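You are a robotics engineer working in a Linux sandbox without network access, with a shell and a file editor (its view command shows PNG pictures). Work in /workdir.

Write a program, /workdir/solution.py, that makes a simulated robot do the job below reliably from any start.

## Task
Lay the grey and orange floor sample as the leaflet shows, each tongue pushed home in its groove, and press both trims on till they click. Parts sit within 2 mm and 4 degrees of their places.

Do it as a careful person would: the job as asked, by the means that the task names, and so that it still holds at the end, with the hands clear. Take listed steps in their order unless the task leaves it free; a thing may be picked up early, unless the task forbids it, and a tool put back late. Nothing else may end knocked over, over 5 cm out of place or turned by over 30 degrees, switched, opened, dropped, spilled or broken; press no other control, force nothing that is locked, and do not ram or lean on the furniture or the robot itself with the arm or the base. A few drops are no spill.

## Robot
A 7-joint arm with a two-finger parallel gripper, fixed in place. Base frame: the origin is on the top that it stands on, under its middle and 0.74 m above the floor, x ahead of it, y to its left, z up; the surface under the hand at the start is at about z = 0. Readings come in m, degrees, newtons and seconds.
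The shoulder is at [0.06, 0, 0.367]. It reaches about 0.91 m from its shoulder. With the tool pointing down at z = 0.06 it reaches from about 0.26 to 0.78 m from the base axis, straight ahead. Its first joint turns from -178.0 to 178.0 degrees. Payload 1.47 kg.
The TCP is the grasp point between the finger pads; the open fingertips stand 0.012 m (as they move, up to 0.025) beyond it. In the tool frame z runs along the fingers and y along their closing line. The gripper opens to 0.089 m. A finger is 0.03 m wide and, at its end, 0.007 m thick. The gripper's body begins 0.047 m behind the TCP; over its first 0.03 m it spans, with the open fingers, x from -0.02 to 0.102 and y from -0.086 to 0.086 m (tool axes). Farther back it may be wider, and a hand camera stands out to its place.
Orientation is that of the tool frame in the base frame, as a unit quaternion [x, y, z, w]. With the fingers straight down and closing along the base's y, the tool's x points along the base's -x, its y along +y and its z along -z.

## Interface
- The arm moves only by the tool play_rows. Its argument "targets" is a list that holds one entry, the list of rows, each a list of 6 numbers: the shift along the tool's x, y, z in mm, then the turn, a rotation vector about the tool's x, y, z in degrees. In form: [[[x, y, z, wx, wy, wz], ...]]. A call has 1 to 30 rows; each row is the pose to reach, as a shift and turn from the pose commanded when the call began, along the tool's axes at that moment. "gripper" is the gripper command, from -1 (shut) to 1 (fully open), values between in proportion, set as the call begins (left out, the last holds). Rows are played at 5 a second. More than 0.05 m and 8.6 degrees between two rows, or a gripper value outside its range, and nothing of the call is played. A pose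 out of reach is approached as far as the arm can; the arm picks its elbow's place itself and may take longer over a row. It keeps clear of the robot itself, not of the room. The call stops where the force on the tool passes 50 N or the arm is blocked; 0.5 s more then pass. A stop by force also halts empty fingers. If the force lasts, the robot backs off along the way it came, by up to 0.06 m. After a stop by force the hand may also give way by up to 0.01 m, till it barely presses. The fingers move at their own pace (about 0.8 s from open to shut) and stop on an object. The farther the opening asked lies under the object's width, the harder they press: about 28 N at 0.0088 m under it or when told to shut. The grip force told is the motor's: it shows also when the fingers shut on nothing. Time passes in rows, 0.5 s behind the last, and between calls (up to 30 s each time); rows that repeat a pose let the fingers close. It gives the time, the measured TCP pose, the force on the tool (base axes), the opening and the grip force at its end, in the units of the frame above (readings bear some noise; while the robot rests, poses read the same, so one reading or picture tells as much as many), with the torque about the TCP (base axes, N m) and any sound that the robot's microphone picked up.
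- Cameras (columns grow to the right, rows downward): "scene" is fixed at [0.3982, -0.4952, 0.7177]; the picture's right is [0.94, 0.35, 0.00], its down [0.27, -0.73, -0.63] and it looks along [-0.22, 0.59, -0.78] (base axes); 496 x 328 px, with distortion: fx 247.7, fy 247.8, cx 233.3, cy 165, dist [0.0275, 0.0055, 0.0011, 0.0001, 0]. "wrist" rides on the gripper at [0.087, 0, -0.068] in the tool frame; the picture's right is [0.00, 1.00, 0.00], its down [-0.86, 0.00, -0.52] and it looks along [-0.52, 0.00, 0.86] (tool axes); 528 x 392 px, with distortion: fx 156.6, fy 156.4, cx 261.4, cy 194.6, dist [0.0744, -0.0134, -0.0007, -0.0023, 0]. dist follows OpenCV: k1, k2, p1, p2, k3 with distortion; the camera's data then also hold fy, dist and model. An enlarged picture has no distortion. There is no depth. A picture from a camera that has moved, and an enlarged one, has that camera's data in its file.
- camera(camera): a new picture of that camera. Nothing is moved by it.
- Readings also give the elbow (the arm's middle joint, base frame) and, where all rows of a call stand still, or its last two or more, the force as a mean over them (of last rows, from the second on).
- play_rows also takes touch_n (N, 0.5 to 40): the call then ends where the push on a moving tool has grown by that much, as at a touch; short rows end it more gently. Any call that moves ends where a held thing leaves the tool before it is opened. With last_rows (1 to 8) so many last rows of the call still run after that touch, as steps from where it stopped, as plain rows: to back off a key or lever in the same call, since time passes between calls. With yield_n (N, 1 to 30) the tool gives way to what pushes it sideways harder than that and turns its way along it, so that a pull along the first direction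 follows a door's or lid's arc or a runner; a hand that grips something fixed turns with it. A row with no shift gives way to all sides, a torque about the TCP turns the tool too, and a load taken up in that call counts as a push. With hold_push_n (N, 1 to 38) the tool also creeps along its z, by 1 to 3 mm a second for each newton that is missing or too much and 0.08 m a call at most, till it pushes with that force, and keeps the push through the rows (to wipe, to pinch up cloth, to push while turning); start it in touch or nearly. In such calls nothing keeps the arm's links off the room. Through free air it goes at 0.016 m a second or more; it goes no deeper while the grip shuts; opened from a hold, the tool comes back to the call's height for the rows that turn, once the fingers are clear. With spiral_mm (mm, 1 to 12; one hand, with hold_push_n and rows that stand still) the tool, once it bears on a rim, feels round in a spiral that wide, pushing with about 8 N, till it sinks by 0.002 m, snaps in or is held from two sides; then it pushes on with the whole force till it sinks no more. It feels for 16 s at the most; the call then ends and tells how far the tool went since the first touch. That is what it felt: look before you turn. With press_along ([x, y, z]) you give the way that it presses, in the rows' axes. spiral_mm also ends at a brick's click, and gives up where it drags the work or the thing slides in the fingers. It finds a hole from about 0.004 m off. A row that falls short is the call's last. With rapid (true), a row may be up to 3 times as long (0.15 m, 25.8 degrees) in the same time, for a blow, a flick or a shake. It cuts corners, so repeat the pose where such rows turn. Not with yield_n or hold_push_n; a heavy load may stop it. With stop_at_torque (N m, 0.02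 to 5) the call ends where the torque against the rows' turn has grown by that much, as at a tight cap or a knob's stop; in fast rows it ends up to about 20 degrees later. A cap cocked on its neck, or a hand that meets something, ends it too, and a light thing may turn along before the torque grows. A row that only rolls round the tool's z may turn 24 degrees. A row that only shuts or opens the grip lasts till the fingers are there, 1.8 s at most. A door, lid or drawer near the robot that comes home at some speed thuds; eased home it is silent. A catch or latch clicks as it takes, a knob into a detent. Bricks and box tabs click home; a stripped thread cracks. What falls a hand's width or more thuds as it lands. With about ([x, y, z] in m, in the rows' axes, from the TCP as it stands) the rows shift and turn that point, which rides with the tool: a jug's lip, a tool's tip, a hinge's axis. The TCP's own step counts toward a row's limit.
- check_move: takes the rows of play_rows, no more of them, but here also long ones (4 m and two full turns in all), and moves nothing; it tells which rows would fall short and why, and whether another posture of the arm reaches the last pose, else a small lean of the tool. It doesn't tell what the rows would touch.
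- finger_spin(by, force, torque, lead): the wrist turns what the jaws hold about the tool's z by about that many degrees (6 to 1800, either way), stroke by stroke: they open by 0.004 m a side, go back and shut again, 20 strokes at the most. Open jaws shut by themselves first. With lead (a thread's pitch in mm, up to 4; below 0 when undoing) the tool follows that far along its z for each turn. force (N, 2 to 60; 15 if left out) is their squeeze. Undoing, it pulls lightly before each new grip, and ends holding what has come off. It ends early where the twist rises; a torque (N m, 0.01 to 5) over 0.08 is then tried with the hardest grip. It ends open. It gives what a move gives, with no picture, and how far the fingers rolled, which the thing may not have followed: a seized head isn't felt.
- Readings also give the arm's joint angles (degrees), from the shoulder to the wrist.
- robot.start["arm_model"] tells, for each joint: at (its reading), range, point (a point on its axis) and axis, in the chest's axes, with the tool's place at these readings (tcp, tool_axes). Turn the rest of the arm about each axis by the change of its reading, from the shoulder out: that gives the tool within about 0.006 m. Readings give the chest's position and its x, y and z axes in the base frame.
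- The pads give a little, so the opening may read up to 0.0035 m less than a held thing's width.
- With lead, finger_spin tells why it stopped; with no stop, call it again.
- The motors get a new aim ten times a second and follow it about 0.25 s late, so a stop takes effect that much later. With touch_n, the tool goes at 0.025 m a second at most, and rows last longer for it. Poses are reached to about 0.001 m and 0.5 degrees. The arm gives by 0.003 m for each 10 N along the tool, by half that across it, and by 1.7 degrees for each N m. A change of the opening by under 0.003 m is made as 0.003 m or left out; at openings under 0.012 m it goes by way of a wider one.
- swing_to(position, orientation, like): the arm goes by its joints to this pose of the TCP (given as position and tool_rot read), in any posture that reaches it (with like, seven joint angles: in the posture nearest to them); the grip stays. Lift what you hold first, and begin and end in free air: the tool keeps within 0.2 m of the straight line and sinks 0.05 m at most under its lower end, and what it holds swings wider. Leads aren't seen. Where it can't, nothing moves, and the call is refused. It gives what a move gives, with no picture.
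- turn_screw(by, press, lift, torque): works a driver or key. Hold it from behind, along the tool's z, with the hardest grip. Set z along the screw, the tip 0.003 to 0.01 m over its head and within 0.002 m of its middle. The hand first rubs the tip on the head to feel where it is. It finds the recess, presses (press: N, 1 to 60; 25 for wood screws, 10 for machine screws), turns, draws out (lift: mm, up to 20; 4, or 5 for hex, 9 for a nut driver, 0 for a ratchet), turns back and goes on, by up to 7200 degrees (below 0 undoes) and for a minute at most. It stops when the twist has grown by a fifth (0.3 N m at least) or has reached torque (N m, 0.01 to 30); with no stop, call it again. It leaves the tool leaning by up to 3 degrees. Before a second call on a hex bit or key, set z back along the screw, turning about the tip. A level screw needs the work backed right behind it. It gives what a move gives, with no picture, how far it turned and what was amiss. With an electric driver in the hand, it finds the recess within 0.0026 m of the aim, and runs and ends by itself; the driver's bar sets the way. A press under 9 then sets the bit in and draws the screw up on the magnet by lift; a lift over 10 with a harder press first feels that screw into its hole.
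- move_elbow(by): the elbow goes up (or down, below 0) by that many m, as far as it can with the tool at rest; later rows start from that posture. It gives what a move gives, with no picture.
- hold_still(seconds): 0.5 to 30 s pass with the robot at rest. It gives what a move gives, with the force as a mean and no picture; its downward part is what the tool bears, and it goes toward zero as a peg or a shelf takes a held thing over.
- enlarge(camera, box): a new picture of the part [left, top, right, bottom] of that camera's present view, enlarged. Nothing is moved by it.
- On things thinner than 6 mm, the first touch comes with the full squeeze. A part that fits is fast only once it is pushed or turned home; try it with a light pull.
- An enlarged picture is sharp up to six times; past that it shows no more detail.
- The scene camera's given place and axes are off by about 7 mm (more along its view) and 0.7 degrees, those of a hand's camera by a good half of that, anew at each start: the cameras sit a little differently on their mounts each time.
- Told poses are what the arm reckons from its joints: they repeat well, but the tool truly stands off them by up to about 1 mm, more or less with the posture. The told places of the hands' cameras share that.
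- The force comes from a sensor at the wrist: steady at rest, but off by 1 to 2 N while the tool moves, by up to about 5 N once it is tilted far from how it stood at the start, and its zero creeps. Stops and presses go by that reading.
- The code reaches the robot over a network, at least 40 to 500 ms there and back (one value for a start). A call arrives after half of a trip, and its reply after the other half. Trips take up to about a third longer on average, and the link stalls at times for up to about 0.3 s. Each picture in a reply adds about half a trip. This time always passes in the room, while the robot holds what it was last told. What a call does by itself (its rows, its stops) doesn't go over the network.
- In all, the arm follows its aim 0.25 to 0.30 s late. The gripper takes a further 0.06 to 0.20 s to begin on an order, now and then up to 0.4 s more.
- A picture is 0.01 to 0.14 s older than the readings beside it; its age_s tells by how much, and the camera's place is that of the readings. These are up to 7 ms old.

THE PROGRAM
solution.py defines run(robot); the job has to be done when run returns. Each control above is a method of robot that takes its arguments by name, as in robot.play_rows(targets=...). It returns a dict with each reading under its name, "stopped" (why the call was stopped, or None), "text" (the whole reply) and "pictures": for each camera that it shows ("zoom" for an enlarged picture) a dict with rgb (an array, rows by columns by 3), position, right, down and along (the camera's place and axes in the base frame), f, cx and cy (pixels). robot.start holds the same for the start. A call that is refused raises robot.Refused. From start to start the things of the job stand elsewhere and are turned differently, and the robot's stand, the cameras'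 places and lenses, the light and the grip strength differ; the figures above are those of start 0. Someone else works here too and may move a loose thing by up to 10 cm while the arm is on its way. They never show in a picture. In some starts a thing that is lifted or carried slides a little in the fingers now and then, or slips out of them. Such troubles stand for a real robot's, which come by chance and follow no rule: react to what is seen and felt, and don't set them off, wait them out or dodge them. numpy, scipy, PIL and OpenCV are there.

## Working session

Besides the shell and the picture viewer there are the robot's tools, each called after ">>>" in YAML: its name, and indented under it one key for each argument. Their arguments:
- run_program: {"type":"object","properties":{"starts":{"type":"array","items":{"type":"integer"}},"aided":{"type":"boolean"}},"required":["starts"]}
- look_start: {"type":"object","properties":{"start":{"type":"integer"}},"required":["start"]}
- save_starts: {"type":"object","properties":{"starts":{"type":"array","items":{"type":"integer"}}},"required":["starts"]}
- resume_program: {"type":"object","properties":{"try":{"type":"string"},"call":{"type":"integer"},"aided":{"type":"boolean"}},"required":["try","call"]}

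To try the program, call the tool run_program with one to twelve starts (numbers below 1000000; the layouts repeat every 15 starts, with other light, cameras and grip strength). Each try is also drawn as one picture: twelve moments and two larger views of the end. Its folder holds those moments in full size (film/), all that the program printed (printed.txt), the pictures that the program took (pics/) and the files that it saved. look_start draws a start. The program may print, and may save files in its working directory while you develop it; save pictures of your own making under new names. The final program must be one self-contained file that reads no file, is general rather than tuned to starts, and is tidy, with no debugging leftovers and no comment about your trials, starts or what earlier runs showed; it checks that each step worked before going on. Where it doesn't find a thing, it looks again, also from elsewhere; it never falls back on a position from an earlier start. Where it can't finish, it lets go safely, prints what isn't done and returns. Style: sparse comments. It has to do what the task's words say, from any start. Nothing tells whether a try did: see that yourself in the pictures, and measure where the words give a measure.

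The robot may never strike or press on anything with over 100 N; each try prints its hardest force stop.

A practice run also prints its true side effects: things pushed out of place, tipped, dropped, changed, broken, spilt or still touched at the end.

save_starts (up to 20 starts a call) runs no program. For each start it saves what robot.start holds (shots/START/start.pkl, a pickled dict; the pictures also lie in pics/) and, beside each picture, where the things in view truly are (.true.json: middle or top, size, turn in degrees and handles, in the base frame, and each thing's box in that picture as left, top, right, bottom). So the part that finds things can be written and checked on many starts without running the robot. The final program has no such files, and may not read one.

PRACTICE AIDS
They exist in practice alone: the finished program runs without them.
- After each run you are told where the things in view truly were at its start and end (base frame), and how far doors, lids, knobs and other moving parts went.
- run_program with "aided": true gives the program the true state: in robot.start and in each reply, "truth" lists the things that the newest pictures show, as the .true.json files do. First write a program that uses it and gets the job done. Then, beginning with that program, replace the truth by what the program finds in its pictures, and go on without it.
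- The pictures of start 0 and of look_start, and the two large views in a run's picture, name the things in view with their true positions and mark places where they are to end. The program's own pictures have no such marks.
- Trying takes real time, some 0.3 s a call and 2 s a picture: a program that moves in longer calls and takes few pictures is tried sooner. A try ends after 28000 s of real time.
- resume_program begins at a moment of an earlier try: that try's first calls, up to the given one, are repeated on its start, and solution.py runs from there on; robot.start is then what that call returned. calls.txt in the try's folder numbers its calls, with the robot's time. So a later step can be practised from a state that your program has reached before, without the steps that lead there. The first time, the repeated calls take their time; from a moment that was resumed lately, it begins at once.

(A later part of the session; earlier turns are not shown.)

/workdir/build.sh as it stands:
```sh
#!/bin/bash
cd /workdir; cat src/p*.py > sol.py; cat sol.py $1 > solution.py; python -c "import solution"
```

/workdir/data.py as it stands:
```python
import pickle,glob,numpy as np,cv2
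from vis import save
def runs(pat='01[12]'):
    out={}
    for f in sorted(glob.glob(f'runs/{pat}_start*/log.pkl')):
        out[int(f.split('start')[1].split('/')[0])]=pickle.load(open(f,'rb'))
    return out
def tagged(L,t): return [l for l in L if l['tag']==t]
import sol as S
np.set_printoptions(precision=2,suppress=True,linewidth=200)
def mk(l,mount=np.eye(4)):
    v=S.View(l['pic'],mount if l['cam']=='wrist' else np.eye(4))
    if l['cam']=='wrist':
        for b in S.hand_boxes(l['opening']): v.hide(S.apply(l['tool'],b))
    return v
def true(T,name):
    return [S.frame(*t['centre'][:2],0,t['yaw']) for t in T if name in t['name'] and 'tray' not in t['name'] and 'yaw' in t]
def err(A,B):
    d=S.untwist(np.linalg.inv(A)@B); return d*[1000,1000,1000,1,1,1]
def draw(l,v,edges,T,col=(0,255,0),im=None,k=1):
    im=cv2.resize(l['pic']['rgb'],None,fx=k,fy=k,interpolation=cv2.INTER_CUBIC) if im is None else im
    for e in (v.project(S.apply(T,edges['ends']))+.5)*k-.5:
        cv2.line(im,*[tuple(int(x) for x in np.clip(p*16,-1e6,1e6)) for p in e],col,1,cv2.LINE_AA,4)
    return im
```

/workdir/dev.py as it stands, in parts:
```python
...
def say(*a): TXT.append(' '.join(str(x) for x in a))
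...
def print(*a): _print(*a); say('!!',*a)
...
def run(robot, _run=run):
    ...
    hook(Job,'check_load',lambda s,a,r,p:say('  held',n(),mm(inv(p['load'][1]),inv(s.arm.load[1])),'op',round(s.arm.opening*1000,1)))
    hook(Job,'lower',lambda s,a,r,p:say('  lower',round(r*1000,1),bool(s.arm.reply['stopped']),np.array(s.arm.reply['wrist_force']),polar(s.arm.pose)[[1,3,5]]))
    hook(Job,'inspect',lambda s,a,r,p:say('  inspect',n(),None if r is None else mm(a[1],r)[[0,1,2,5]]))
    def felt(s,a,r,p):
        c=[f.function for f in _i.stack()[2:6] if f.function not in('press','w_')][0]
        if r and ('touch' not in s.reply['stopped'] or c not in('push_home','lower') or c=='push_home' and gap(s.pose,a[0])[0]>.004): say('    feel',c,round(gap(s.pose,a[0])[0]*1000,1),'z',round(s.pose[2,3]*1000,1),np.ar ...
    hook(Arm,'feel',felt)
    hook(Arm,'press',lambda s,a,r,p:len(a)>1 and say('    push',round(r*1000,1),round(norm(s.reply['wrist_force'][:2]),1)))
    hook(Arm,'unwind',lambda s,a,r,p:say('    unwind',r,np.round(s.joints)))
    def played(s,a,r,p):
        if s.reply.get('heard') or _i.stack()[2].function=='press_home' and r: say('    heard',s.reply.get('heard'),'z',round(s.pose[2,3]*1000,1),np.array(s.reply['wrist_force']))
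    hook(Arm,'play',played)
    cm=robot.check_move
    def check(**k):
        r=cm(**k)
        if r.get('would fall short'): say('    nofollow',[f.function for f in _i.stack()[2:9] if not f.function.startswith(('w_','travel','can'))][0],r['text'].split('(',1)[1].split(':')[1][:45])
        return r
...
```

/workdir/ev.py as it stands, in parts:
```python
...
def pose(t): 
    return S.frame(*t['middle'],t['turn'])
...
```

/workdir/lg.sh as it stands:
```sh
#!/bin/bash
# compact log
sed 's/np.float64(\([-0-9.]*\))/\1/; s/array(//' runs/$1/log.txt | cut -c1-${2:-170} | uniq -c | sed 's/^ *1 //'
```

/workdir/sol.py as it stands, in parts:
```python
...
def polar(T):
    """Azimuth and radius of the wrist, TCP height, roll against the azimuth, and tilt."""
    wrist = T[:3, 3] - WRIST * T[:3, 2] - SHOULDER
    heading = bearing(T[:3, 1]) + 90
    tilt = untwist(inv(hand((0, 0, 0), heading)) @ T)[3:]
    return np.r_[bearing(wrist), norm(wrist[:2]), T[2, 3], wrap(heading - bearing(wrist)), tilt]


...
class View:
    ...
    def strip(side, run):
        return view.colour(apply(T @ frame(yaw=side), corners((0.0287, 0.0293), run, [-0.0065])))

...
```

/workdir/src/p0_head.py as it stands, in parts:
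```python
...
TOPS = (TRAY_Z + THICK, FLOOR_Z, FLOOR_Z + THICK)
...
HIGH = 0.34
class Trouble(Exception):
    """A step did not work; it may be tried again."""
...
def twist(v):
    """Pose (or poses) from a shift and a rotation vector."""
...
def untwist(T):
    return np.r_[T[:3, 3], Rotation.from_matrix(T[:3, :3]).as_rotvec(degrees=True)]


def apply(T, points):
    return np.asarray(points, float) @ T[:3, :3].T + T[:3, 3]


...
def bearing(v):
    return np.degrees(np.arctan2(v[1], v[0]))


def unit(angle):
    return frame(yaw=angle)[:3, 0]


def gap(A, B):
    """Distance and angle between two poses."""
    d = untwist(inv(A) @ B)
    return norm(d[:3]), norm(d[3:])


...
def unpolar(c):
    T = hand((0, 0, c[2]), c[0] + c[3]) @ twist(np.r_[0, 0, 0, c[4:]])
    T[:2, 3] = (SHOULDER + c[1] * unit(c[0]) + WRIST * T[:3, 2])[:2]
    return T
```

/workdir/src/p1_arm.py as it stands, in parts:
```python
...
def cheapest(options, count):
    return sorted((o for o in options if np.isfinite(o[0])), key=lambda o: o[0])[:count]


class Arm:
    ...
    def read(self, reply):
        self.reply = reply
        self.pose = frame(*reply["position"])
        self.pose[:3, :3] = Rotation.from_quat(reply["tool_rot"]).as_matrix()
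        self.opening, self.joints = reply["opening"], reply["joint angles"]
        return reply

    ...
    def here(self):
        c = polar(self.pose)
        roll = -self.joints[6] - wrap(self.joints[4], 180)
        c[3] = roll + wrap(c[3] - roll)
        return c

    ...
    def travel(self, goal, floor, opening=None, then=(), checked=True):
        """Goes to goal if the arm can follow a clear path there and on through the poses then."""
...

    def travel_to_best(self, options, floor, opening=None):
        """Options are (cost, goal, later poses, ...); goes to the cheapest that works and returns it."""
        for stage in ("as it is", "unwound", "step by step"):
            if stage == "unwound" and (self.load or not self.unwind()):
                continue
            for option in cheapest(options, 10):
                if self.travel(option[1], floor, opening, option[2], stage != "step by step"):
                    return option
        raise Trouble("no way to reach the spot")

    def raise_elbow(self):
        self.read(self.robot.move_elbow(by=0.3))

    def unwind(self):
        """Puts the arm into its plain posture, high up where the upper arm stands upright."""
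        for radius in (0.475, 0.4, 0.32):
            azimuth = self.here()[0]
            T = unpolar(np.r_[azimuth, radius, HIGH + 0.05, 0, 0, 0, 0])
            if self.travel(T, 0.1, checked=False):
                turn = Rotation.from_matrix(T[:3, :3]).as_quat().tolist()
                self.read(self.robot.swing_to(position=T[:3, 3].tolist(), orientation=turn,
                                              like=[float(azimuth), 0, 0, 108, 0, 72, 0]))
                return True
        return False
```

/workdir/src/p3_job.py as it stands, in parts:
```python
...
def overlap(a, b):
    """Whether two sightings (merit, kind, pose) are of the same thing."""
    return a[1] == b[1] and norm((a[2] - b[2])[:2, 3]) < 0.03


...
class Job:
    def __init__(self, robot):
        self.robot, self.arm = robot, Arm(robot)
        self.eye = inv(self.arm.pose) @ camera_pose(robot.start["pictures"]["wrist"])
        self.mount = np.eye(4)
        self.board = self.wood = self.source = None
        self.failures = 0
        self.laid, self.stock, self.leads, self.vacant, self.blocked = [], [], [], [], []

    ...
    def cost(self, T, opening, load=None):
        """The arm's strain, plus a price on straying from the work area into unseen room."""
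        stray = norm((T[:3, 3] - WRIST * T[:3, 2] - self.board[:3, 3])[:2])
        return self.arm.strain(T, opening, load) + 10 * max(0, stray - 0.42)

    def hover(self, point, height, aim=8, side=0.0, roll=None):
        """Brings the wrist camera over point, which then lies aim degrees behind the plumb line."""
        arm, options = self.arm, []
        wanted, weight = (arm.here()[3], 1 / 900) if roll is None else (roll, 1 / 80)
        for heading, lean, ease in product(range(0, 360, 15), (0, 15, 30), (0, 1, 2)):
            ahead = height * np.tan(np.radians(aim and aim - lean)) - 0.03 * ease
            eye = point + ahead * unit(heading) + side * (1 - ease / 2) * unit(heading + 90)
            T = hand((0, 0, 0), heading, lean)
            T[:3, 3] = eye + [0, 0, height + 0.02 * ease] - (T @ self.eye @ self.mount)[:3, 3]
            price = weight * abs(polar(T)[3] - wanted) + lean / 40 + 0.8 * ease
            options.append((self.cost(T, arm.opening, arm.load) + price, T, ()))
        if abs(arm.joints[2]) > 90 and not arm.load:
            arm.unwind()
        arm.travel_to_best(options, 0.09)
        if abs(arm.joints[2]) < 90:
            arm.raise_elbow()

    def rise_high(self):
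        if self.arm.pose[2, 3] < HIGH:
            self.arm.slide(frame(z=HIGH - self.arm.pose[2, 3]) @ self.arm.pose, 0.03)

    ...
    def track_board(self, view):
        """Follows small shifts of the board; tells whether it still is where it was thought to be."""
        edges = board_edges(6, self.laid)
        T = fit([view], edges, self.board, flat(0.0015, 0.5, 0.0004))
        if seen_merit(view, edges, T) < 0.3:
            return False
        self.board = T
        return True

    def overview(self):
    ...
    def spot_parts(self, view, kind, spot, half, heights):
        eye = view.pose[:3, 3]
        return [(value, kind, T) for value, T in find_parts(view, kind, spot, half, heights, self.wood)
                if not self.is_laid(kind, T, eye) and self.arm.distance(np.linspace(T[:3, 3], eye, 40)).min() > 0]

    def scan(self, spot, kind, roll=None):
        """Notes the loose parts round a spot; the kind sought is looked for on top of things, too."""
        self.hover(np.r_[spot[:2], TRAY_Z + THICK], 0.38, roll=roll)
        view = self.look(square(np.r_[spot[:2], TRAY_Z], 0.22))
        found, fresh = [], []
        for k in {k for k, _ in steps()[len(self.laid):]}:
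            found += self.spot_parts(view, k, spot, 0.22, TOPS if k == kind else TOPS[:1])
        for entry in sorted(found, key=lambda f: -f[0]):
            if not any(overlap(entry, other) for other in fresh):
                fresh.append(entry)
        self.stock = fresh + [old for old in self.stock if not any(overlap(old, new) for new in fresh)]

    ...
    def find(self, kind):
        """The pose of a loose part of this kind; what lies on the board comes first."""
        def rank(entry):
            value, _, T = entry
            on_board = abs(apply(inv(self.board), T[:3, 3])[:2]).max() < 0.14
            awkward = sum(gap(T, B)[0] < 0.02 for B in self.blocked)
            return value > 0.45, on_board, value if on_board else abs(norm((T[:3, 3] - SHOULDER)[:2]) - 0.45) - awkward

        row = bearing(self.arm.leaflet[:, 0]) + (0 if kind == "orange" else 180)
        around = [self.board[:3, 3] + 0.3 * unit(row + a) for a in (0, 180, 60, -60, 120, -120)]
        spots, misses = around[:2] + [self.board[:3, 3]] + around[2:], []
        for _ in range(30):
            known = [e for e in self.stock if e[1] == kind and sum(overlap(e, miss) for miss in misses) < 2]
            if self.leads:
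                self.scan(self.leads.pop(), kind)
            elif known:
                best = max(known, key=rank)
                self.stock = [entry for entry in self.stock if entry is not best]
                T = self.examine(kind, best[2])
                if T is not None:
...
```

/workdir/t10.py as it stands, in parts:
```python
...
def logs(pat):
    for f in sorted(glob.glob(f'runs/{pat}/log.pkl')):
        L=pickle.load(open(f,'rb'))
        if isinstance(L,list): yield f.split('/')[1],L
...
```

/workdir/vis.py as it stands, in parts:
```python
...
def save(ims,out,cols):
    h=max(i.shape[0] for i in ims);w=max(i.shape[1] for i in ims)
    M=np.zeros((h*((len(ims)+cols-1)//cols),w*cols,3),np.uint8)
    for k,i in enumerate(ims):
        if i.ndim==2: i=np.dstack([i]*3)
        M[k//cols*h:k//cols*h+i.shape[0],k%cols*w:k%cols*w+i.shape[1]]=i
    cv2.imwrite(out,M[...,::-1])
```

>>> resume_program:
  try: "018_start2"
  call: 680
  aided: true

```text
start 2: the program ran to its end; ended at 1132 s after 3 calls; force stops 0; side effects: none; picture: runs/019_start2/film.png
truly, at the start (base frame, m): sample board middle [0.508, 0.01, 0.017], turned -133.0 degrees; orange floor block middle [0.276, -0.061, 0.011], turned -135.0 degrees; orange floor block middle [0.242, -0.188, 0.011], turned 94.0 degrees; grey floor block middle [0.686, 0.349, 0.011], turned -135.0 degrees; grey floor block middle [0.615, 0.278, 0.011], turned -135.0 degrees; orange floor block middle [0.339, -0.13, 0.011], turned 135.0 degrees; orange floor block middle [0.294, -0.264, 0.011], turned -28.0 degrees; grey floor block middle [0.774, 0.307, 0.011], turned -67.0 degrees; grey floor block middle [0.681, 0.212, 0.011], turned -135.0 degrees; orange floor block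 middle [0.405, -0.195, 0.011], turned 135.0 degrees; long edge trim middle [0.764, 0.198, 0.011], turned -135.0 degrees; short edge trim middle [0.8, 0.162, 0.011], turned -45.0 degrees
truly, at the end (base frame, m): sample board middle [0.508, 0.01, 0.017], turned -133.0 degrees; orange floor block middle [0.609, 0.014, 0.027], turned -133.0 degrees; orange floor block middle [0.572, -0.026, 0.027], turned -133.0 degrees; grey floor block middle [0.569, 0.051, 0.027], turned -133.0 degrees; grey floor block middle [0.493, 0.048, 0.027], turned -133.0 degrees; orange floor block middle [0.532, 0.011, 0.027], turned -133.0 degrees; orange floor block middle [0.495, -0.028, 0.027], turned -133.0 degrees; grey floor block middle [0.535, -0.065, 0.027], turned -133.0 degrees; grey floor block middle [0.53, 0.088, 0.027], turned -133.0 degrees; orange floor block middle [0.456, 0.009, 0.027], turned -133.0 degrees; long edge trim middle [0.764, 0.198, 0.011], turned -135.0 degrees; short edge trim middle [0.474, -0.065, 0.027], turned -133.0 degrees; floor sample leaflet middle [0.688, -0.156, 0.133], turned -135.0 degrees
start [-2.35  0.56  0.18 47.25 -0.17 30.17 -0.05] [-14.7, 65.3, 32.1, 46.4, 172.0, -51.3, 133.5] [0.343, -0.0451, 0.4489] 1123.5
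up [-2.5   0.56  0.28 47.65 -0.22 30.42 -0.06] [-16.4, 73.6, 84.8, 31.8, 117.7, -74.5, 150.3] [0.346, -0.0291, 0.4451] 1125.8
swung [-2.57  0.47  0.39 -0.06  0.01  0.23  0.  ] [-8.6, -1.0, 6.0, 107.6, 0.1, 73.1, 0.0] [0.1069, -0.0019, 0.6612] 1131.3
clock: 1131.3
position: [0.5343, -0.0213, 0.3903]
tool_rot: [1.0, -0.023, 0.002, 0.0]
wrist_force: [0.5, 0.5, -0.1]
ft_torque: [-0.06, 0.12, 0.0]
opening: 0.0
finger_force: 21.2
joint angles: [-8.6, -
```

```bash
cd /workdir; cat > t14.py <<'E'
from t10 import *
L=dict(logs('018_start0'))['018_start0']
ims=[]
for i in [j for j,l in enumerate(L) if l['tag']=='scan']:
    l=L[i]; print(i,l['pts'].mean(0),S.polar(l['tool'])[:6],len(l['laid']))
    if any('short' in t['name'] for t in l['truth']) : ims.append(cv2.putText(l['pic']['rgb'].copy(),str(i),(5,20),0,.7,(0,255,255),2))
save(ims[:6],'v/a.png',3)
E
python t14.py; ./lg.sh 018_start0 | grep scan
```

```text
12 [ 0.19 -0.12  0.  ] [-51.49   0.21   0.33 141.08   0.49  -0.  ] 0
27 [0.61 0.3  0.  ] [ 31.72   0.61   0.33 -61.74  -0.03  -0.11] 2
81 [0.61 0.3  0.  ] [26.59  0.6   0.33 33.83 -0.1  -0.06] 9
82 [ 0.19 -0.12  0.  ] [   1.56    0.25    0.31 -136.59    0.05   15.2 ] 9
83 [0.4  0.09 0.  ] [ 20.2    0.33   0.33 -65.23   0.02  -0.26] 9
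84 [0.32 0.38 0.  ] [ 59.33   0.44   0.33 -59.56  -0.    -0.34] 9
85 [0.11 0.17 0.  ] [ 28.61   0.26   0.3  136.55  -0.04  14.84] 9
86 [0.61 0.3  0.  ] [25.26  0.61  0.33 64.91 -0.    0.32] 9
  scan #12 ['o0.75', 'o0.74', 'o0.73', 'o0.73', 'o0.72']
  scan #27 ['g0.63', 'g0.62', 'g0.60', 'g0.59', 'o0.75', 'o0.73', 'o0.72']
  scan #81 ['l0.70', 'l0.42']
  scan #82 ['l0.70', 'l0.42']
  scan #83 ['l0.70', 'l0.42']
  scan #84 ['l0.70', 'l0.42']
  scan #85 ['l0.70', 'l0.42']
  scan #86 ['l0.68', 's0.42', 'l0.42']
```

View /workdir/v/a.png

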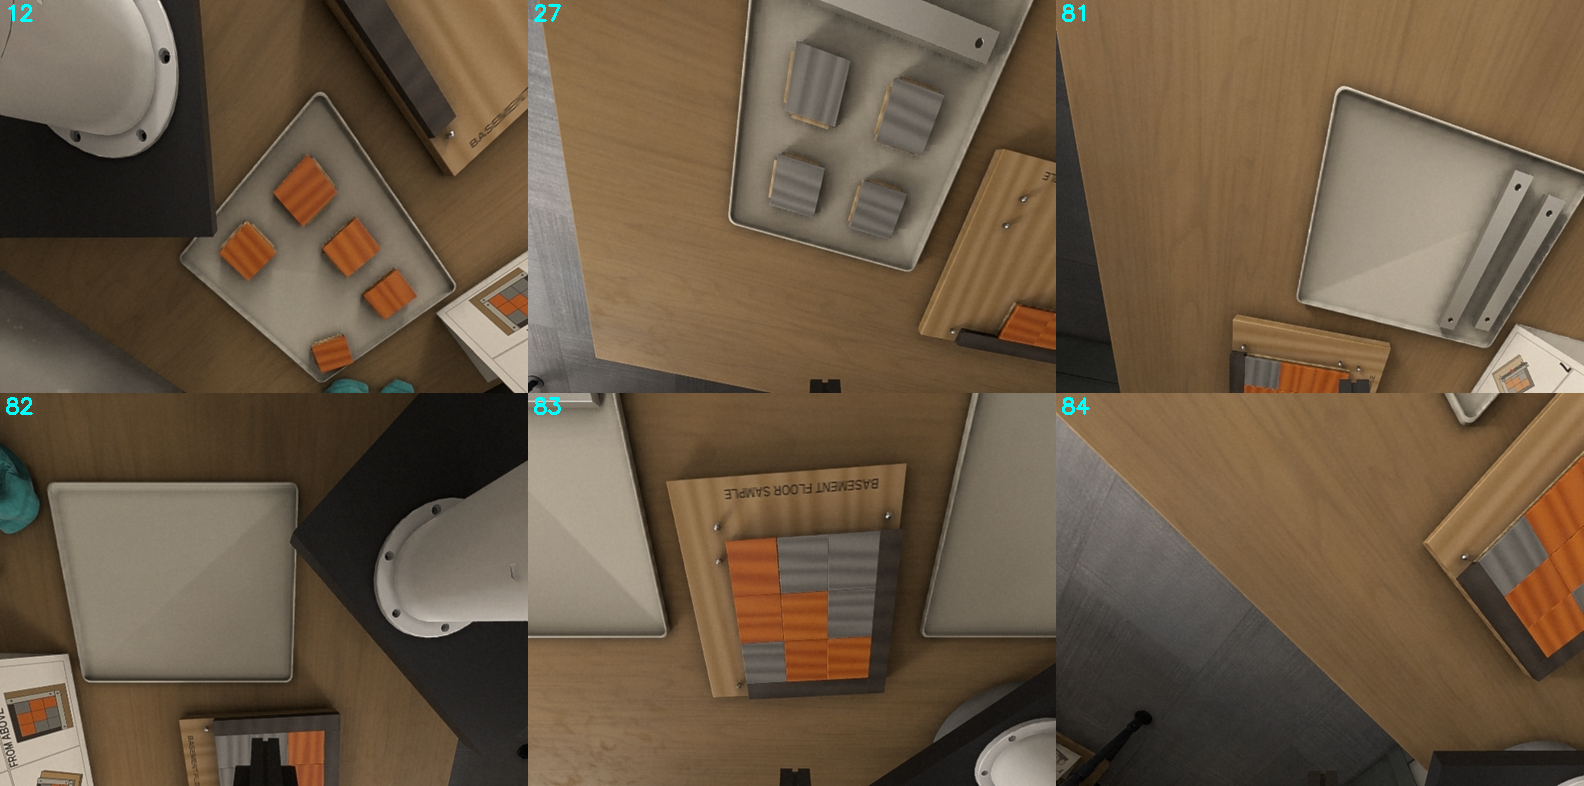

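```bash
cd /workdir; cat > ed.py <<'E'
def sub(p,a,b):
    s=open(p).read(); assert s.count(a)==1,(p,a,s.count(a)); open(p,'w').write(s.replace(a,b))
def between(p,a,b,new):
    s=open(p).read(); i=s.index(a); j=s.index(b,i) if b else len(s); open(p,'w').write(s[:i]+new+s[j:])
H,A,V,J='src/p0_head.py','src/p1_arm.py','src/p2_view.py','src/p3_job.py'
E
python - <<'E'
from ed import *
between(A,"    def travel_to_best",None,'''    def travel_to_best(self, options, floor, opening=None):
        """Options are (cost, goal, later poses, ...); goes to the cheapest that works and returns it."""
        options = cheapest(options, 10)
        for stage in ("as it is", "unwound", "step by step"):
            if stage == "unwound":
                if self.load or not options:
                    continue
                self.unwind()
            for option in options:
                if self.travel(option[1], floor, opening, option[2], stage != "step by step"):
                    return option
        raise Trouble("no way to reach the spot")

    def twisted(self):
        return abs(self.joints[2]) > 90 or abs(self.joints[4]) > 100

    def raise_elbow(self):
        self.read(self.robot.move_elbow(by=0.3))

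    def unwind(self):
        """Puts the arm into its plain posture, high up where the upper arm stands upright."""
        c = self.here()
        c[1:3] = 0.43, HIGH + 0.05
        try:
            self.travel(unpolar(c), 0.1, checked=False)
        except Trouble:
            if self.reply["stopped"]:
                raise
        if self.pose[2, 3] < HIGH - 0.04:
            raise Trouble("the arm cannot rise")
        T = unpolar(np.r_[c[0], 0.475, c[2], 0, 0, 0, 0])
        turn = Rotation.from_matrix(T[:3, :3]).as_quat().tolist()
        self.read(self.robot.swing_to(position=T[:3, 3].tolist(), orientation=turn,
                                      like=[float(c[0]), 0, 0, 108, 0, 72, 0]))


''')
sub(J,"""        if abs(arm.joints[2]) > 90 and not arm.load:
            arm.unwind()
        arm.travel_to_best(options, 0.09)
        if abs(arm.joints[2]) < 90:
            arm.raise_elbow()
""","""        arm.travel_to_best(options, 0.09)
        if arm.twisted() and not arm.load:
            arm.unwind()
            arm.travel_to_best(options, 0.09)
        if not arm.twisted():
            arm.raise_elbow()
""")
sub(J,"""    return a[1] == b[1] and norm((a[2] - b[2])[:2, 3]) < 0.03""","""    return norm((a[2] - b[2])[:2, 3]) < 0.02""")
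sub(J,"""        row = bearing(self.arm.leaflet[:, 0]) + (0 if kind == "orange" else 180)
        around = [self.board[:3, 3] + 0.3 * unit(row + a) for a in (0, 180, 60, -60, 120, -120)]
        spots, misses = around[:2] + [self.board[:3, 3]] + around[2:], []
""","""        side, middle = (1 if kind == "orange" else -1), self.board[:3, 3]
        spots = [*apply(self.arm.leaflet, [(0.29 * s, -0.175, 0) for s in (side, -side)]), middle]
        spots += [middle + 0.3 * unit(bearing(self.arm.leaflet[:, 1]) + a) for a in (140, -140, 60, -60, 180)]
        misses = []
""")
sub(J,"""self.spot_parts(view, k, spot, 0.22, TOPS""","""self.spot_parts(view, k, spot, 0.24, TOPS""")
sub(J,"""        \"\"\"The arm's strain, plus a price on straying from the work area into unseen room.\"\"\"
""","""        \"\"\"The arm's strain, a price on straying into unseen room, and some chance after a failure.\"\"\"
""")
sub(J,"""+ 10 * max(0, stray - 0.42)""","""+ 10 * max(0, stray - 0.42) + 0.2 * self.failures * self.dice.random()""")
sub(J,"""        self.failures = 0
""","""        self.failures, self.dice = 0, np.random.default_rng(0)
""")
sub(J,"""        self.board = T
        return True
""","""        half_way = self.arm.load and gap(self.board, T)[0] < 0.002
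        self.board = self.board @ twist(untwist(inv(self.board) @ T) / 2) if half_way else T
        return True
""")
sub('dev.py',"say('    unwind',r,np.round(s.joints))","say('    unwind',np.round(s.joints))")
sub('dev.py',"s.reply['stopped'][:90])","s.reply['stopped'][:90] if 'was asked' not in s.reply['stopped'] else '')")
sub('dev.py',"'touch' not in s.reply['stopped']","'was asked' not in s.reply['stopped']")
E
./build.sh dev.py
```

```text
(no output)
```

>>> run_program:
  starts: [4,6,7,8,9,10]
  aided: true

```text
start 4: the program ran to its end; ended at 1080 s after 707 calls; force stops 0; side effects: none; picture: runs/020_start4/film.png
truly, at the start (base frame, m): sample board middle [0.388, -0.278, 0.017], turned -105.0 degrees; orange floor block middle [0.152, -0.239, 0.011], turned 180.0 degrees; orange floor block middle [0.02, -0.436, 0.011], turned 171.0 degrees; grey floor block middle [0.735, -0.23, 0.011], turned 180.0 degrees; grey floor block middle [0.635, -0.23, 0.011], turned 180.0 degrees; orange floor block middle [0.148, -0.332, 0.011], turned 90.0 degrees; orange floor block middle [0.052, -0.332, 0.011], turned 180.0 degrees; grey floor block middle [0.718, -0.311, 0.011], turned 175.0 degrees; grey floor block middle [0.634, -0.323, 0.011], turned 180.0 degrees; orange floor block middle [0.148, -0.425, 0.011], turned 90.0 degrees; long edge trim middle [0.682, -0.391, 0.011], turned 180.0 degrees; short edge trim middle [0.682, -0.443, 0.011], turned -90.0 degrees; block tray middle [0.1, -0.33, 0.006], turned 180.0 degrees; floor sample leaflet middle [0.367, -0.603, 0.133], turned -180.0 degrees; teal t-shirt middle [-0.039, -0.619, 0.035], its own corners (two of the hem, then the upper outer ends) [[-0.099, -0.643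, 0.001], [-0.048, -0.596, 0.001], [0.067, -0.63, 0.001], [-0.015, -0.658, 0.001]], the middle of its top edge [-0.023, -0.64, 0.077], 17% lying open
truly, at the end (base frame, m): sample board middle [0.388, -0.278, 0.017], turned -105.0 degrees; orange floor block middle [0.475, -0.228, 0.027], turned -105.0 degrees; orange floor block middle [0.342, -0.304, 0.027], turned -105.0 degrees; grey floor block middle [0.423, -0.213, 0.027], turned -105.0 degrees; grey floor block middle [0.356, -0.251, 0.027], turned -105.0 degrees; orange floor block middle [0.408, -0.266, 0.027], turned -105.0 degrees; orange floor block middle [0.461, -0.28, 0.027], turned -105.0 degrees; grey floor block middle [0.447, -0.332, 0.027], turned -105.0 degrees; grey floor block middle [0.37, -0.199, 0.027], turned -105.0 degrees; orange floor block middle [0.394, -0.318, 0.027], turned -105.0 degrees; long edge trim middle [0.315, -0.243, 0.027], turned 75.0 degrees; short edge trim middle [0.393, -0.361, 0.027], turned -105.0 degrees; block tray middle [0.1, -0.33, 0.006], turned 180.0 degrees; trim tray middle [0.683, -0.321, 0.006], turned 180.0 degrees; floor sample leaflet middle [0.367, -0.603, 0.133], turned -180.0 degrees
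The floor sample is laid and both trims have clicked on.
cpu 42

start 6: the program ran to its end; ended at 897 s after 664 calls; force stops 0; side effects: none; picture: runs/020_start6/film.png
truly, at the start (base frame, m): sample board middle [0.371, -0.345, 0.017], turned -175.0 degrees; orange floor block middle [0.152, -0.239, 0.011], turned 180.0 degrees; orange floor block middle [0.052, -0.235, 0.011], turned -90.0 degrees; grey floor block middle [0.732, -0.239, 0.011], turned 180.0 degrees; grey floor block middle [0.632, -0.239, 0.011], turned 180.0 degrees; orange floor block middle [0.148, -0.332, 0.011], turned 90.0 degrees; orange floor block middle [0.067, -0.364, 0.011], turned 102.0 degrees; grey floor block middle [0.714, -0.322, 0.011], turned -54.0 degrees; grey floor block middle [0.632, -0.332, 0.011], turned 180.0 degrees; orange floor block middle [0.148, -0.425, 0.011], turned 90.0 degrees; long edge trim middle [0.68, -0.4, 0.011], turned 180.0 degrees; short edge trim middle [0.68, -0.452, 0.011], turned -90.0 degrees; trim tray middle [0.68, -0.33, 0.006], turned 180.0 degrees
truly, at the end (base frame, m): sample board middle [0.371, -0.345, 0.017], turned -175.0 degrees; orange floor block middle [0.394, -0.414, 0.027], turned -175.0 degrees; orange floor block middle [0.448, -0.41, 0.027], turned -175.0 degrees; grey floor block middle [0.444, -0.356, 0.027], turned -175.0 degrees; grey floor block middle [0.385, -0.306, 0.027], turned -175.0 degrees; orange floor block middle [0.39, -0.36, 0.027], turned -175.0 degrees; orange floor block middle [0.336, -0.365, 0.027], turned -175.0 degrees; grey floor block middle [0.34, -0.419, 0.027], turned -175.0 degrees; grey floor block middle [0.439, -0.302, 0.027], turned -175.0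 degrees; orange floor block middle [0.331, -0.311, 0.027], turned -175.0 degrees; long edge trim middle [0.38, -0.265, 0.027], turned -175.0 degrees; short edge trim middle [0.295, -0.378, 0.027], turned -175.0 degrees; floor sample leaflet middle [0.39, -0.6, 0.133], turned 180.0 degrees; block tray middle [0.1, -0.33, 0.006], turned 180.0 degrees; trim tray middle [0.68, -0.33, 0.006], turned 180.0 degrees
The floor sample is laid and both trims have clicked on.
cpu 40

start 7: the program ran to its end; ended at 1189 s after 745 calls; force stops 0; side effects: none; picture: runs/020_start7/film.png
truly, at the start (base frame, m): sample board middle [0.382, -0.248, 0.017], turned 4.0 degrees; orange floor block middle [0.152, -0.189, 0.011], turned 180.0 degrees; orange floor block middle [0.052, -0.185, 0.011], turned -90.0 degrees; grey floor block middle [0.732, -0.189, 0.011], turned 180.0 degrees; grey floor block middle [0.632, -0.189, 0.011], turned 180.0 degrees; orange floor block middle [0.148, -0.282, 0.011], turned 90.0 degrees; orange floor block middle [0.016, -0.35, 0.011], turned 130.0 degrees; grey floor block middle [0.732, -0.278, 0.011], turned -90.0 degrees; grey floor block middle [0.632, -0.282, 0.011], turned 180.0 degrees; orange floor block middle [0.148, -0.375, 0.011], turned 90.0 degrees; long edge trim middle [0.68, -0.35, 0.011], turned 180.0 degrees; short edge trim middle [0.68, -0.402, 0.011], turned -90.0 degrees; floor sample leaflet middle [0.367, -0.555, 0.133], turned -180.0 degrees; block tray middle [0.1, -0.28, 0.006], turned 180.0 degrees
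truly, at the end (base frame, m): sample board middle [0.382, -0.248, 0.017], turned 4.0 degrees; orange floor block middle [0.361, -0.178, 0.027], turned 4.0 degrees; orange floor block middle [0.307, -0.182, 0.027], turned 4.0 degrees; grey floor block middle [0.367, -0.286, 0.027], turned 4.0 degrees; grey floor block middle [0.314, -0.29, 0.027], turned 4.0 degrees; orange floor block middle [0.364, -0.232, 0.027], turned 4.0 degrees; orange floor block middle [0.418, -0.229, 0.027], turned 4.0 degrees; grey floor block middle [0.415, -0.175, 0.027], turned 4.0 degrees; grey floor block middle [0.31, -0.236, 0.027], turned 4.0 degrees; orange floor block middle [0.422, -0.283, 0.027], turned 4.0 degrees; long edge trim middle [0.372, -0.328, 0.027], turned -176.0 degrees; short edge trim middle [0.459, -0.216, 0.027], turned -176.0 degrees; block tray middle [0.099, -0.28, 0.006], turned 180.0 degrees; floor sample leaflet middle [0.367, -0.555, 0.133], turned -180.0 degrees; trim tray middle [0.68, -0.28, 0.006], turned 180.0 degrees
laying the orange block: the part is no longer where it was
The floor sample is laid and both trims have clicked on.
cpu 52

start 8: the program ran to its end; ended at 1181 s after 916 calls; force stops 0; side effects: none; picture: runs/020_start8/film.png
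truly, at the start (base frame, m): sample board middle [0.339, -0.245, 0.017], turned 168.0 degrees; orange floor block middle [0.102, -0.189, 0.011], turned 180.0 degrees; orange floor block middle [0.002, -0.185, 0.011], turned -90.0 degrees; grey floor block middle [0.689, -0.18, 0.011], turned 178.0 degrees; grey floor block middle [0.589, -0.177, 0.011], turned 178.0 degrees; orange floor block middle [0.098, -0.282, 0.011], turned 90.0 degrees; orange floor block middle [0.01, -0.349, 0.011], turned 167.0 degrees; grey floor block middle [0.662, -0.261, 0.011], turned -169.0 degrees; grey floor block middle [0.586, -0.27, 0.011], turned 178.0 degrees; orange floor block middle [0.098, -0.375, 0.011], turned 90.0 degrees; long edge trim middle [0.632, -0.34, 0.011], turned 178.0 degrees; short edge trim middle [0.63, -0.392, 0.011], turned -92.0 degrees; floor sample leaflet middle [0.34, -0.55, 0.133], turned 180.0 degrees; block tray middle [0.05, -0.28, 0.006], turned 180.0 degrees; trim tray middle [0.634, -0.27, 0.006], turned 178.0 degrees
truly, at the end (base frame, m): sample board middle [0.339, -0.245, 0.017], turned 168.0 degrees; orange floor block middle [0.394, -0.33, 0.027], turned 168.0 degrees; orange floor block middle [-0.002, -0.182, 0.011], turned -93.0 degrees; grey floor block middle [0.689, -0.18, 0.011], turned 178.0 degrees; grey floor block middle [0.589, -0.177, 0.011], turned 178.0 degrees; orange floor block middle [0.098, -0.282, 0.011], turned 90.0 degrees; orange floor block middle [0.01, -0.349, 0.011], turned 167.0 degrees; grey floor block middle [0.662, -0.261, 0.011], turned -169.0 degrees; grey floor block middle [0.586, -0.27, 0.011], turned 178.0 degrees; orange floor block middle [0.098, -0.375, 0.011], turned 90.0 degrees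; long edge trim middle [0.632, -0.34, 0.011], turned 178.0 degrees; short edge trim middle [0.63, -0.392, 0.011], turned -92.0 degrees; teal t-shirt middle [-0.089, -0.569, 0.035], its own corners (two of the hem, then the upper outer ends) [[-0.149, -0.593, 0.001], [-0.098, -0.546, 0.001], [0.017, -0.58, 0.001], [-0.065, -0.608, 0.001]], the middle of its top edge [-0.073, -0.59, 0.077], 17% lying open; block tray middle [0.05, -0.28, 0.006], turned 180.0 degrees
laying the orange block: the part is not home
laying the orange block: the part does not go down on the board
laying the orange block: the part does not go down on the board
laying the orange block: the part does not go down on the board
laying the orange block: the part does not go down on the board
laying the orange block: the part does not go down on the board
laying the orange block: the part does not go down on the board
laying the orange block: the part does not go down on the board
laying the orange block: the part does not go down on the board
Stopped: laying the orange block failed 9 times. Not done: orange block, orange block, grey block, grey block, orange block, orange block, grey block, grey block, orange block, short trim, long trim.
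cpu 88

start 9: the program ran to its end; ended at 808 s after 592 calls; force stops 0; side effects: none; picture: runs/020_start9/film.png
truly, at the start (base frame, m): sample board middle [0.391, -0.338, 0.017], turned -82.0 degrees; orange floor block middle [0.152, -0.239, 0.011], turned 180.0 degrees; orange floor block middle [0.052, -0.235, 0.011], turned -90.0 degrees; grey floor block middle [0.732, -0.239, 0.011], turned 180.0 degrees; grey floor block middle [0.632, -0.239, 0.011], turned 180.0 degrees; orange floor block middle [0.148, -0.332, 0.011], turned 90.0 degrees; orange floor block middle [0.016, -0.343, 0.011], turned -20.0 degrees; grey floor block middle [0.773, -0.318, 0.011], turned 0.0 degrees; grey floor block middle [0.632, -0.332, 0.011], turned 180.0 degrees; orange floor block middle [0.148, -0.425, 0.011], turned 90.0 degrees; long edge trim middle [0.68, -0.4, 0.011], turned 180.0 degrees; short edge trim middle [0.68, -0.452, 0.011], turned -90.0 degrees; trim tray middle [0.68, -0.33, 0.006], turned 180.0 degrees
truly, at the end (base frame, m): sample board middle [0.391, -0.338, 0.017], turned -82.0 degrees; orange floor block middle [0.459, -0.312, 0.027], turned -82.0 degrees; orange floor block middle [0.452, -0.258, 0.027], turned -82.0 degrees; grey floor block middle [0.398, -0.266, 0.027], turned -82.0 degrees; grey floor block middle [0.352, -0.327, 0.027], turned -82.0 degrees; orange floor block middle [0.406, -0.319, 0.027], turned -82.0 degrees; orange floor block middle [0.413, -0.373, 0.027], turned -82.0 degrees; grey floor block middle [0.467, -0.366, 0.027], turned -82.0 degrees; grey floor block middle [0.345, -0.273, 0.027], turned -82.0 degrees; orange floor block middle [0.36, -0.38, 0.027], turned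 -82.0 degrees; long edge trim middle [0.311, -0.334, 0.027], turned 98.0 degrees; short edge trim middle [0.429, -0.413, 0.027], turned -82.0 degrees; floor sample leaflet middle [0.39, -0.6, 0.133], turned 180.0 degrees; block tray middle [0.1, -0.33, 0.006], turned 180.0 degrees; trim tray middle [0.68, -0.33, 0.006], turned 180.0 degrees
The floor sample is laid and both trims have clicked on.
cpu 39

start 10: the program ran to its end; ended at 779 s after 605 calls; force stops 0; side effects: none; picture: runs/020_start10/film.png
truly, at the start (base frame, m): sample board middle [0.308, -0.178, 0.017], turned -53.0 degrees; orange floor block middle [0.064, -0.274, 0.011], turned -135.0 degrees; orange floor block middle [-0.009, -0.342, 0.011], turned -45.0 degrees; grey floor block middle [0.474, 0.136, 0.011], turned -135.0 degrees; grey floor block middle [0.403, 0.066, 0.011], turned -135.0 degrees; orange floor block middle [0.127, -0.342, 0.011], turned 135.0 degrees; orange floor block middle [0.057, -0.454, 0.011], turned -177.0 degrees; grey floor block middle [0.537, 0.073, 0.011], turned -45.0 degrees; grey floor block middle [0.469, 0.0, 0.011], turned -135.0 degrees; orange floor block middle [0.193, -0.408, 0.011], turned 135.0 degrees; long edge trim middle [0.552, -0.014, 0.011], turned -135.0 degrees; short edge trim middle [0.588, -0.051, 0.011], turned -45.0 degrees; floor sample leaflet middle [0.492, -0.359, 0.133], turned -135.0 degrees; block tray middle [0.092, -0.375, 0.006], turned -135.0 degrees; teal t-shirt middle [0.198, -0.677, 0.035], its own corners (two of the hem, then the upper outer ends) [[0.173, -0.737, 0.001], [0.175, -0.668, 0.001], [0.28, -0.61, 0.001], [0.243, -0.688, 0.001]], the middle of its top edge [0.225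, -0.681, 0.077], 17% lying open
truly, at the end (base frame, m): sample board middle [0.308, -0.178, 0.017], turned -53.0 degrees; orange floor block middle [0.321, -0.078, 0.027], turned -53.0 degrees; orange floor block middle [0.311, -0.154, 0.027], turned -53.0 degrees; grey floor block middle [0.269, -0.187, 0.027], turned -53.0 degrees; grey floor block middle [0.387, -0.164, 0.027], turned -53.0 degrees; orange floor block middle [0.354, -0.121, 0.027], turned -53.0 degrees; orange floor block middle [0.302, -0.23, 0.027], turned -53.0 degrees; grey floor block middle [0.236, -0.144, 0.027], turned -53.0 degrees; grey floor block middle [0.279, -0.111, 0.027], turned -53.0 degrees; orange floor block middle [0.344, -0.197, 0.027], turned -53.0 degrees; long edge trim middle [0.237, -0.214, 0.027], turned 128.0 degrees; short edge trim middle [0.378, -0.224, 0.027], turned -52.0 degrees; floor sample leaflet middle [0.492, -0.359, 0.133], turned -135.0 degrees; block tray middle [0.092, -0.375, 0.006], turned -135.0 degrees; trim tray middle [0.502, 0.035, 0.006], turned -135.0 degrees
The floor sample is laid and both trims have clicked on.
cpu 44
```

```bash
cd /workdir; ls -la --time-style=full-iso runs/020_*/log.txt | awk '{print $7,$9}'
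```

```text
20:09:06.383635698 runs/020_start10/log.txt
20:11:22.655753365 runs/020_start4/log.txt
20:09:35.821130013 runs/020_start6/log.txt
20:12:32.547426150 runs/020_start7/log.txt
20:13:44.754885296 runs/020_start8/log.txt
20:08:46.948376066 runs/020_start9/log.txt
```

```bash
cd /workdir; ./lg.sh 020_start8 | head -40; ./lg.sh 020_start7 | grep -B6 -A8 '^!! lay'; cat > sh.py <<'E'
from t10 import *
# show log pictures: sh.py run i j k
L=list(logs(sys.argv[1]))[0][1]
ims=[]
for i in map(int,sys.argv[2:]):
    l=L[i]; im=l['pic']['rgb'].copy(); v=mk(l,l['mount'])
    cv2.putText(im,'%d %s'%(i,l['tag']),(5,20),0,.6,(0,255,255),2); ims.append(im)
save(ims,'v/a.png',3 if len(ims)!=4 else 2)
E
python sh.py 020_start8 18 19 20 21 22 23
```

```text
survey #5 [ 341.17 -241.71] 167.3 leaflet [ 334.76 -549.23] 178.8
calib #11 [-4.09 -5.45 -4.06 -0.33  0.38 -0.01] [ 339.58 -246.11] 167.68
  scan #12 ['o0.73', 'o0.73', 'o0.73', 'o0.70', 'o0.69', 's0.40']
0 examine #13 orange ([  99.83, -187.49,   18.  ]), 180, 0.0)
  pick #15 [-81.16   0.27   0.07  -9.23  -0.14 -17.82   0.02] op 57.6 shift [ 0.06  0.34 -0.7  -0.12] [ -4.   8. -70. 168.  24.  29.  -8.] 
  held #16 [-1.57  0.09 -1.99  0.44 -1.23 -0.44] op 57.6
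  board #17 True [ 0.23  0.13 -0.09 -0.02] 0.47
  lower 20.4 True [ 0.2 -0.9 -0.1] [  0.49 -49.04 -19.11]
    push 1.9 1.1
    push 3.0 1.1
    push 2.0 1.2
  board #18 True [-0.75  0.26  0.25 -0.06] 0.5
  inspect #19 [ 1.46 -0.93  0.    0.08]
    push 2.6 1.3
    push 3.0 0.5
    push 2.4 1.4
  board #20 True [ 0.22 -0.16 -0.04  0.  ] 0.5
  inspect #21 [ 1.38 -0.77  0.    0.03]
    push 2.5 0.6
    push 3.0 0.3
    push 2.5 3.4
  board #22 True [-0.12  0.13  0.21 -0.  ] 0.5
  inspect #23 [ 1.24 -0.7   0.    0.07]
    push 2.5 1.2
    push 2.7 0.9
    push 2.5 1.2
  board #24 True [-0.23  0.26  0.15 -0.  ] 0.5
  inspect #25 [ 1.42 -0.82  0.    0.04]
!! laying the orange block: the part is not home
  scan #26 ['o0.74', 'o0.68', 'g0.54', 'g0.52', 'l0.40', 'o0.73', 'o0.73', 'o0.69', 's0.40']
0 examine #29 orange None
  scan #30 ['o0.70', 'o0.74', 'g0.54', 'g0.52', 'l0.40', 'o0.73', 'o0.73', 'o0.69', 's0.40']
0 examine #33 orange None
0 examine #34 orange ([   0.28, -187.37,   18.  ]), -90, 0.0)
  pick #36 [-103.07    0.27    0.08   12.73    0.11  -18.23   -0.02] op 57.6 shift [ 0.15 -0.71 -0.51  0.03] [-106.    2.    1.  168.  -10.   28.   -6.] 
  held #37 [-0.36 -0.26  0.52  0.29  0.34 -0.  ] op 57.6
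  board #38 True [ 0.   -0.52 -0.16 -0.16] 0.42
  lower 34.0 True [0.6 0.2 0.7] [   0.39 -144.66  -17.48]
  held #39 [ 0.34  0.49  0.25 -0.05 -0.04  0.06] op 57.6
  board #40 True [-0.29 -0.12 -0.01  0.02] 0.46
    push 1.8 3.5
    push 2.5 1.8
    push 1.8 1.3
  board #18 True [-0.05  0.44  0.06  0.07] 0.46
  inspect #19 [ 0.35 -0.58  0.    0.09]
1 examine #20 orange ([ 148.99, -187.33,   18.  ]), -180, 0.0)
!! laying the orange block: the part is no longer where it was
  scan #23 ['o0.75', 'o0.74', 'o0.74', 'o0.73', 'o0.48']
1 examine #24 orange ([  99.6 , -176.54,   18.  ]), 180, 0.0)
  pick #26 [-79.06   0.22   0.07 -11.18  -0.02  -9.74   0.  ] op 57.5 shift [-0.57  0.13 -0.48 -0.02] [-107.   -4.   34.  177.   18.   16.   -0.] 
      3     nofollow bring  joint 7 at its end (1 is at the shoulder); s
  held #27 [ 0.57 -0.26 -0.22  0.04  1.07  0.38] op 57.5
  board #28 False [-0.  0.  0. -0.] 0.19
  board #29 True [ 0.05 -0.12 -0.04  0.04] 0.58
  held #30 [-0.54  0.09  0.63  0.11 -0.12 -0.04] op 57.5
```

View /workdir/v/a.png

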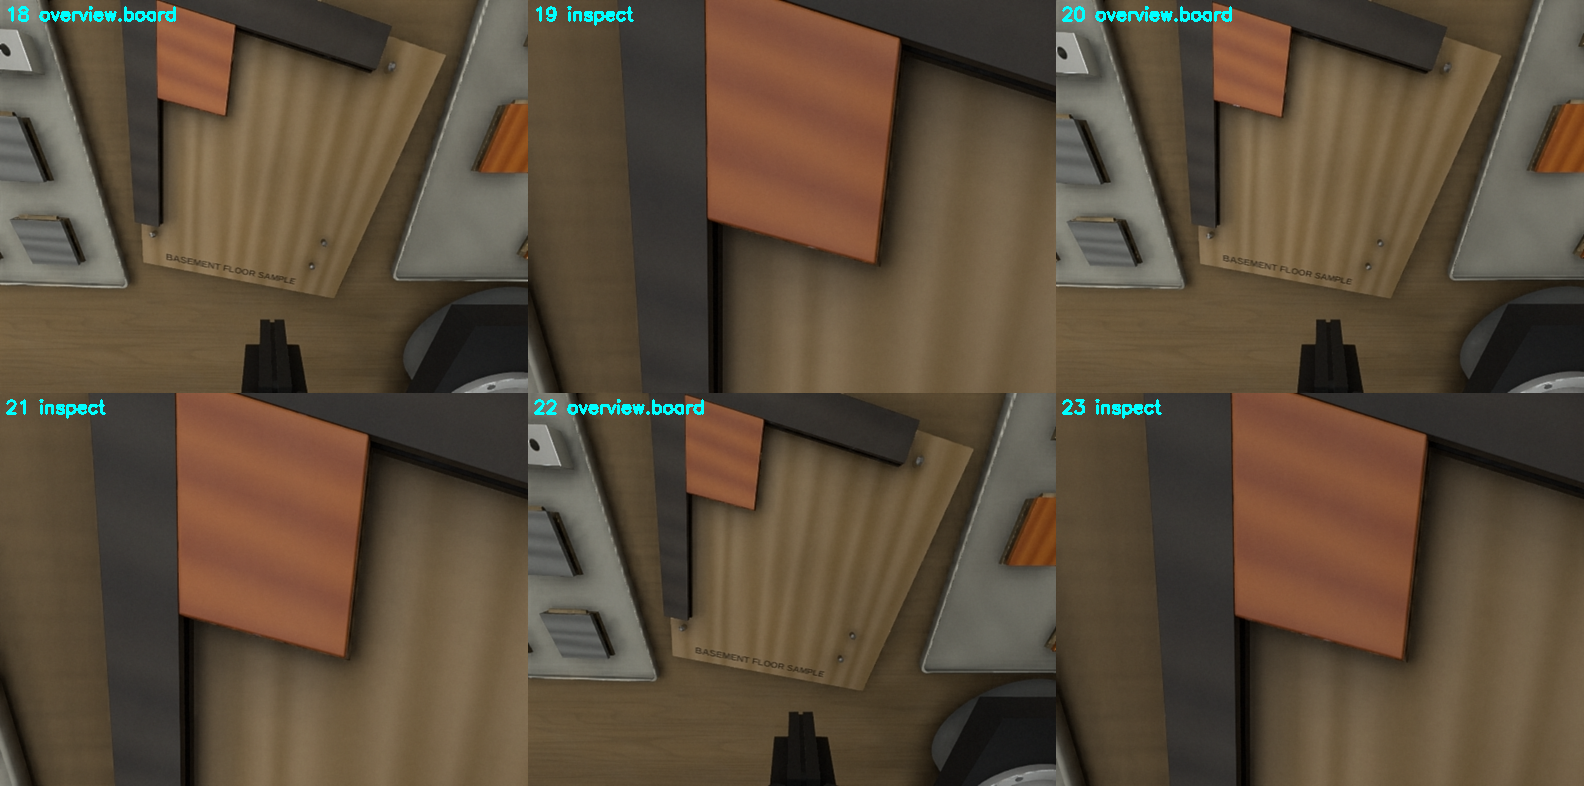

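```bash
cd /workdir; cat > st.py <<'E'
import re,glob,sys,numpy as np
np.set_printoptions(precision=2,suppress=True,linewidth=200)
num=lambda s:np.array([float(x) for x in re.findall(r'-?\d+\.?\d*',s)])
I=[];P=[];Lw=[];Bf=0;Bt=0
for f in sorted(sum([glob.glob(f'runs/{p}*/log.txt') for p in sys.argv[1:]],[])):
    kind=''
    for l in open(f):
        m=re.search(r'examine #\d+ (\w+)',l)
        if m: kind=m[1]
        if l.startswith('  held'):
            v=num(l[l.index('['):l.index(']')])
            if abs(v[:3]).max()>2.5 or abs(v[3:]).max()>2 or not abs(v).max(): print(f.split('/')[1],kind,l.strip())
        if l.startswith('  inspect') and '[' in l and kind in('orange','grey'): I.append(num(l[l.index('['):]))
        if l.startswith('    push'): P.append(num(l))
        if l.startswith('  board'): Bf+='False' in l; Bt+=1
q=[0,2,10,50,90,98,100]
print('inspect',len(I)); print(np.percentile(I,q,axis=0).T[[0,1,3]]); print('push',len(P)); print(np.percentile(P,q,axis=0).T); print('board false',Bf,Bt)
E
python st.py 014 018 020
```

```text
018_start1 grey held #31 [ 0.37  0.18 -4.02 -0.25  1.74  0.4 ] op 57.1
018_start1 grey held #33 [ 0.47  0.96 -2.53  0.23  3.32 -0.25] op 54.0
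018_start1 orange held #75 [ 2.04 -0.37 -1.78 -0.56 -2.87  0.1 ] op 57.1
018_start1 short held #82 [-0.3   0.07 -3.02 -0.01  0.71 -0.02] op 24.0
020_start4 grey held #51 [ 0.52  0.12 -3.87 -0.49  1.61 -0.22] op 57.2
020_start7 orange held #16 [ 0.07 -0.91 -3.27  0.67 -2.58 -0.53] op 57.3
020_start8 orange held #51 [ 0.26  0.28 -2.3   1.02 -2.63 -0.81] op 57.2
020_start8 orange held #115 [ 0.11  0.34 -3.36  0.57 -1.57 -0.54] op 57.2
020_start8 orange held #135 [-2.42 -0.2  -2.91 -0.18 -1.41 -0.56] op 57.2
020_start9 short held #80 [-0.1  -0.41 -2.52  0.11  0.67 -0.23] op 24.1
inspect 91
[[-1.48 -0.84 -0.41  0.22  0.88  1.39  1.46]
 [-1.81 -1.3  -0.73 -0.11  0.37  0.54  0.99]
 [-0.32 -0.28 -0.13  0.03  0.15  0.33  0.57]]
push 246
[[0.4  1.   1.4  2.2  2.7  3.   3.5 ]
 [0.1  0.4  0.75 1.6  3.5  4.12 4.7 ]]
board false 13 272
```

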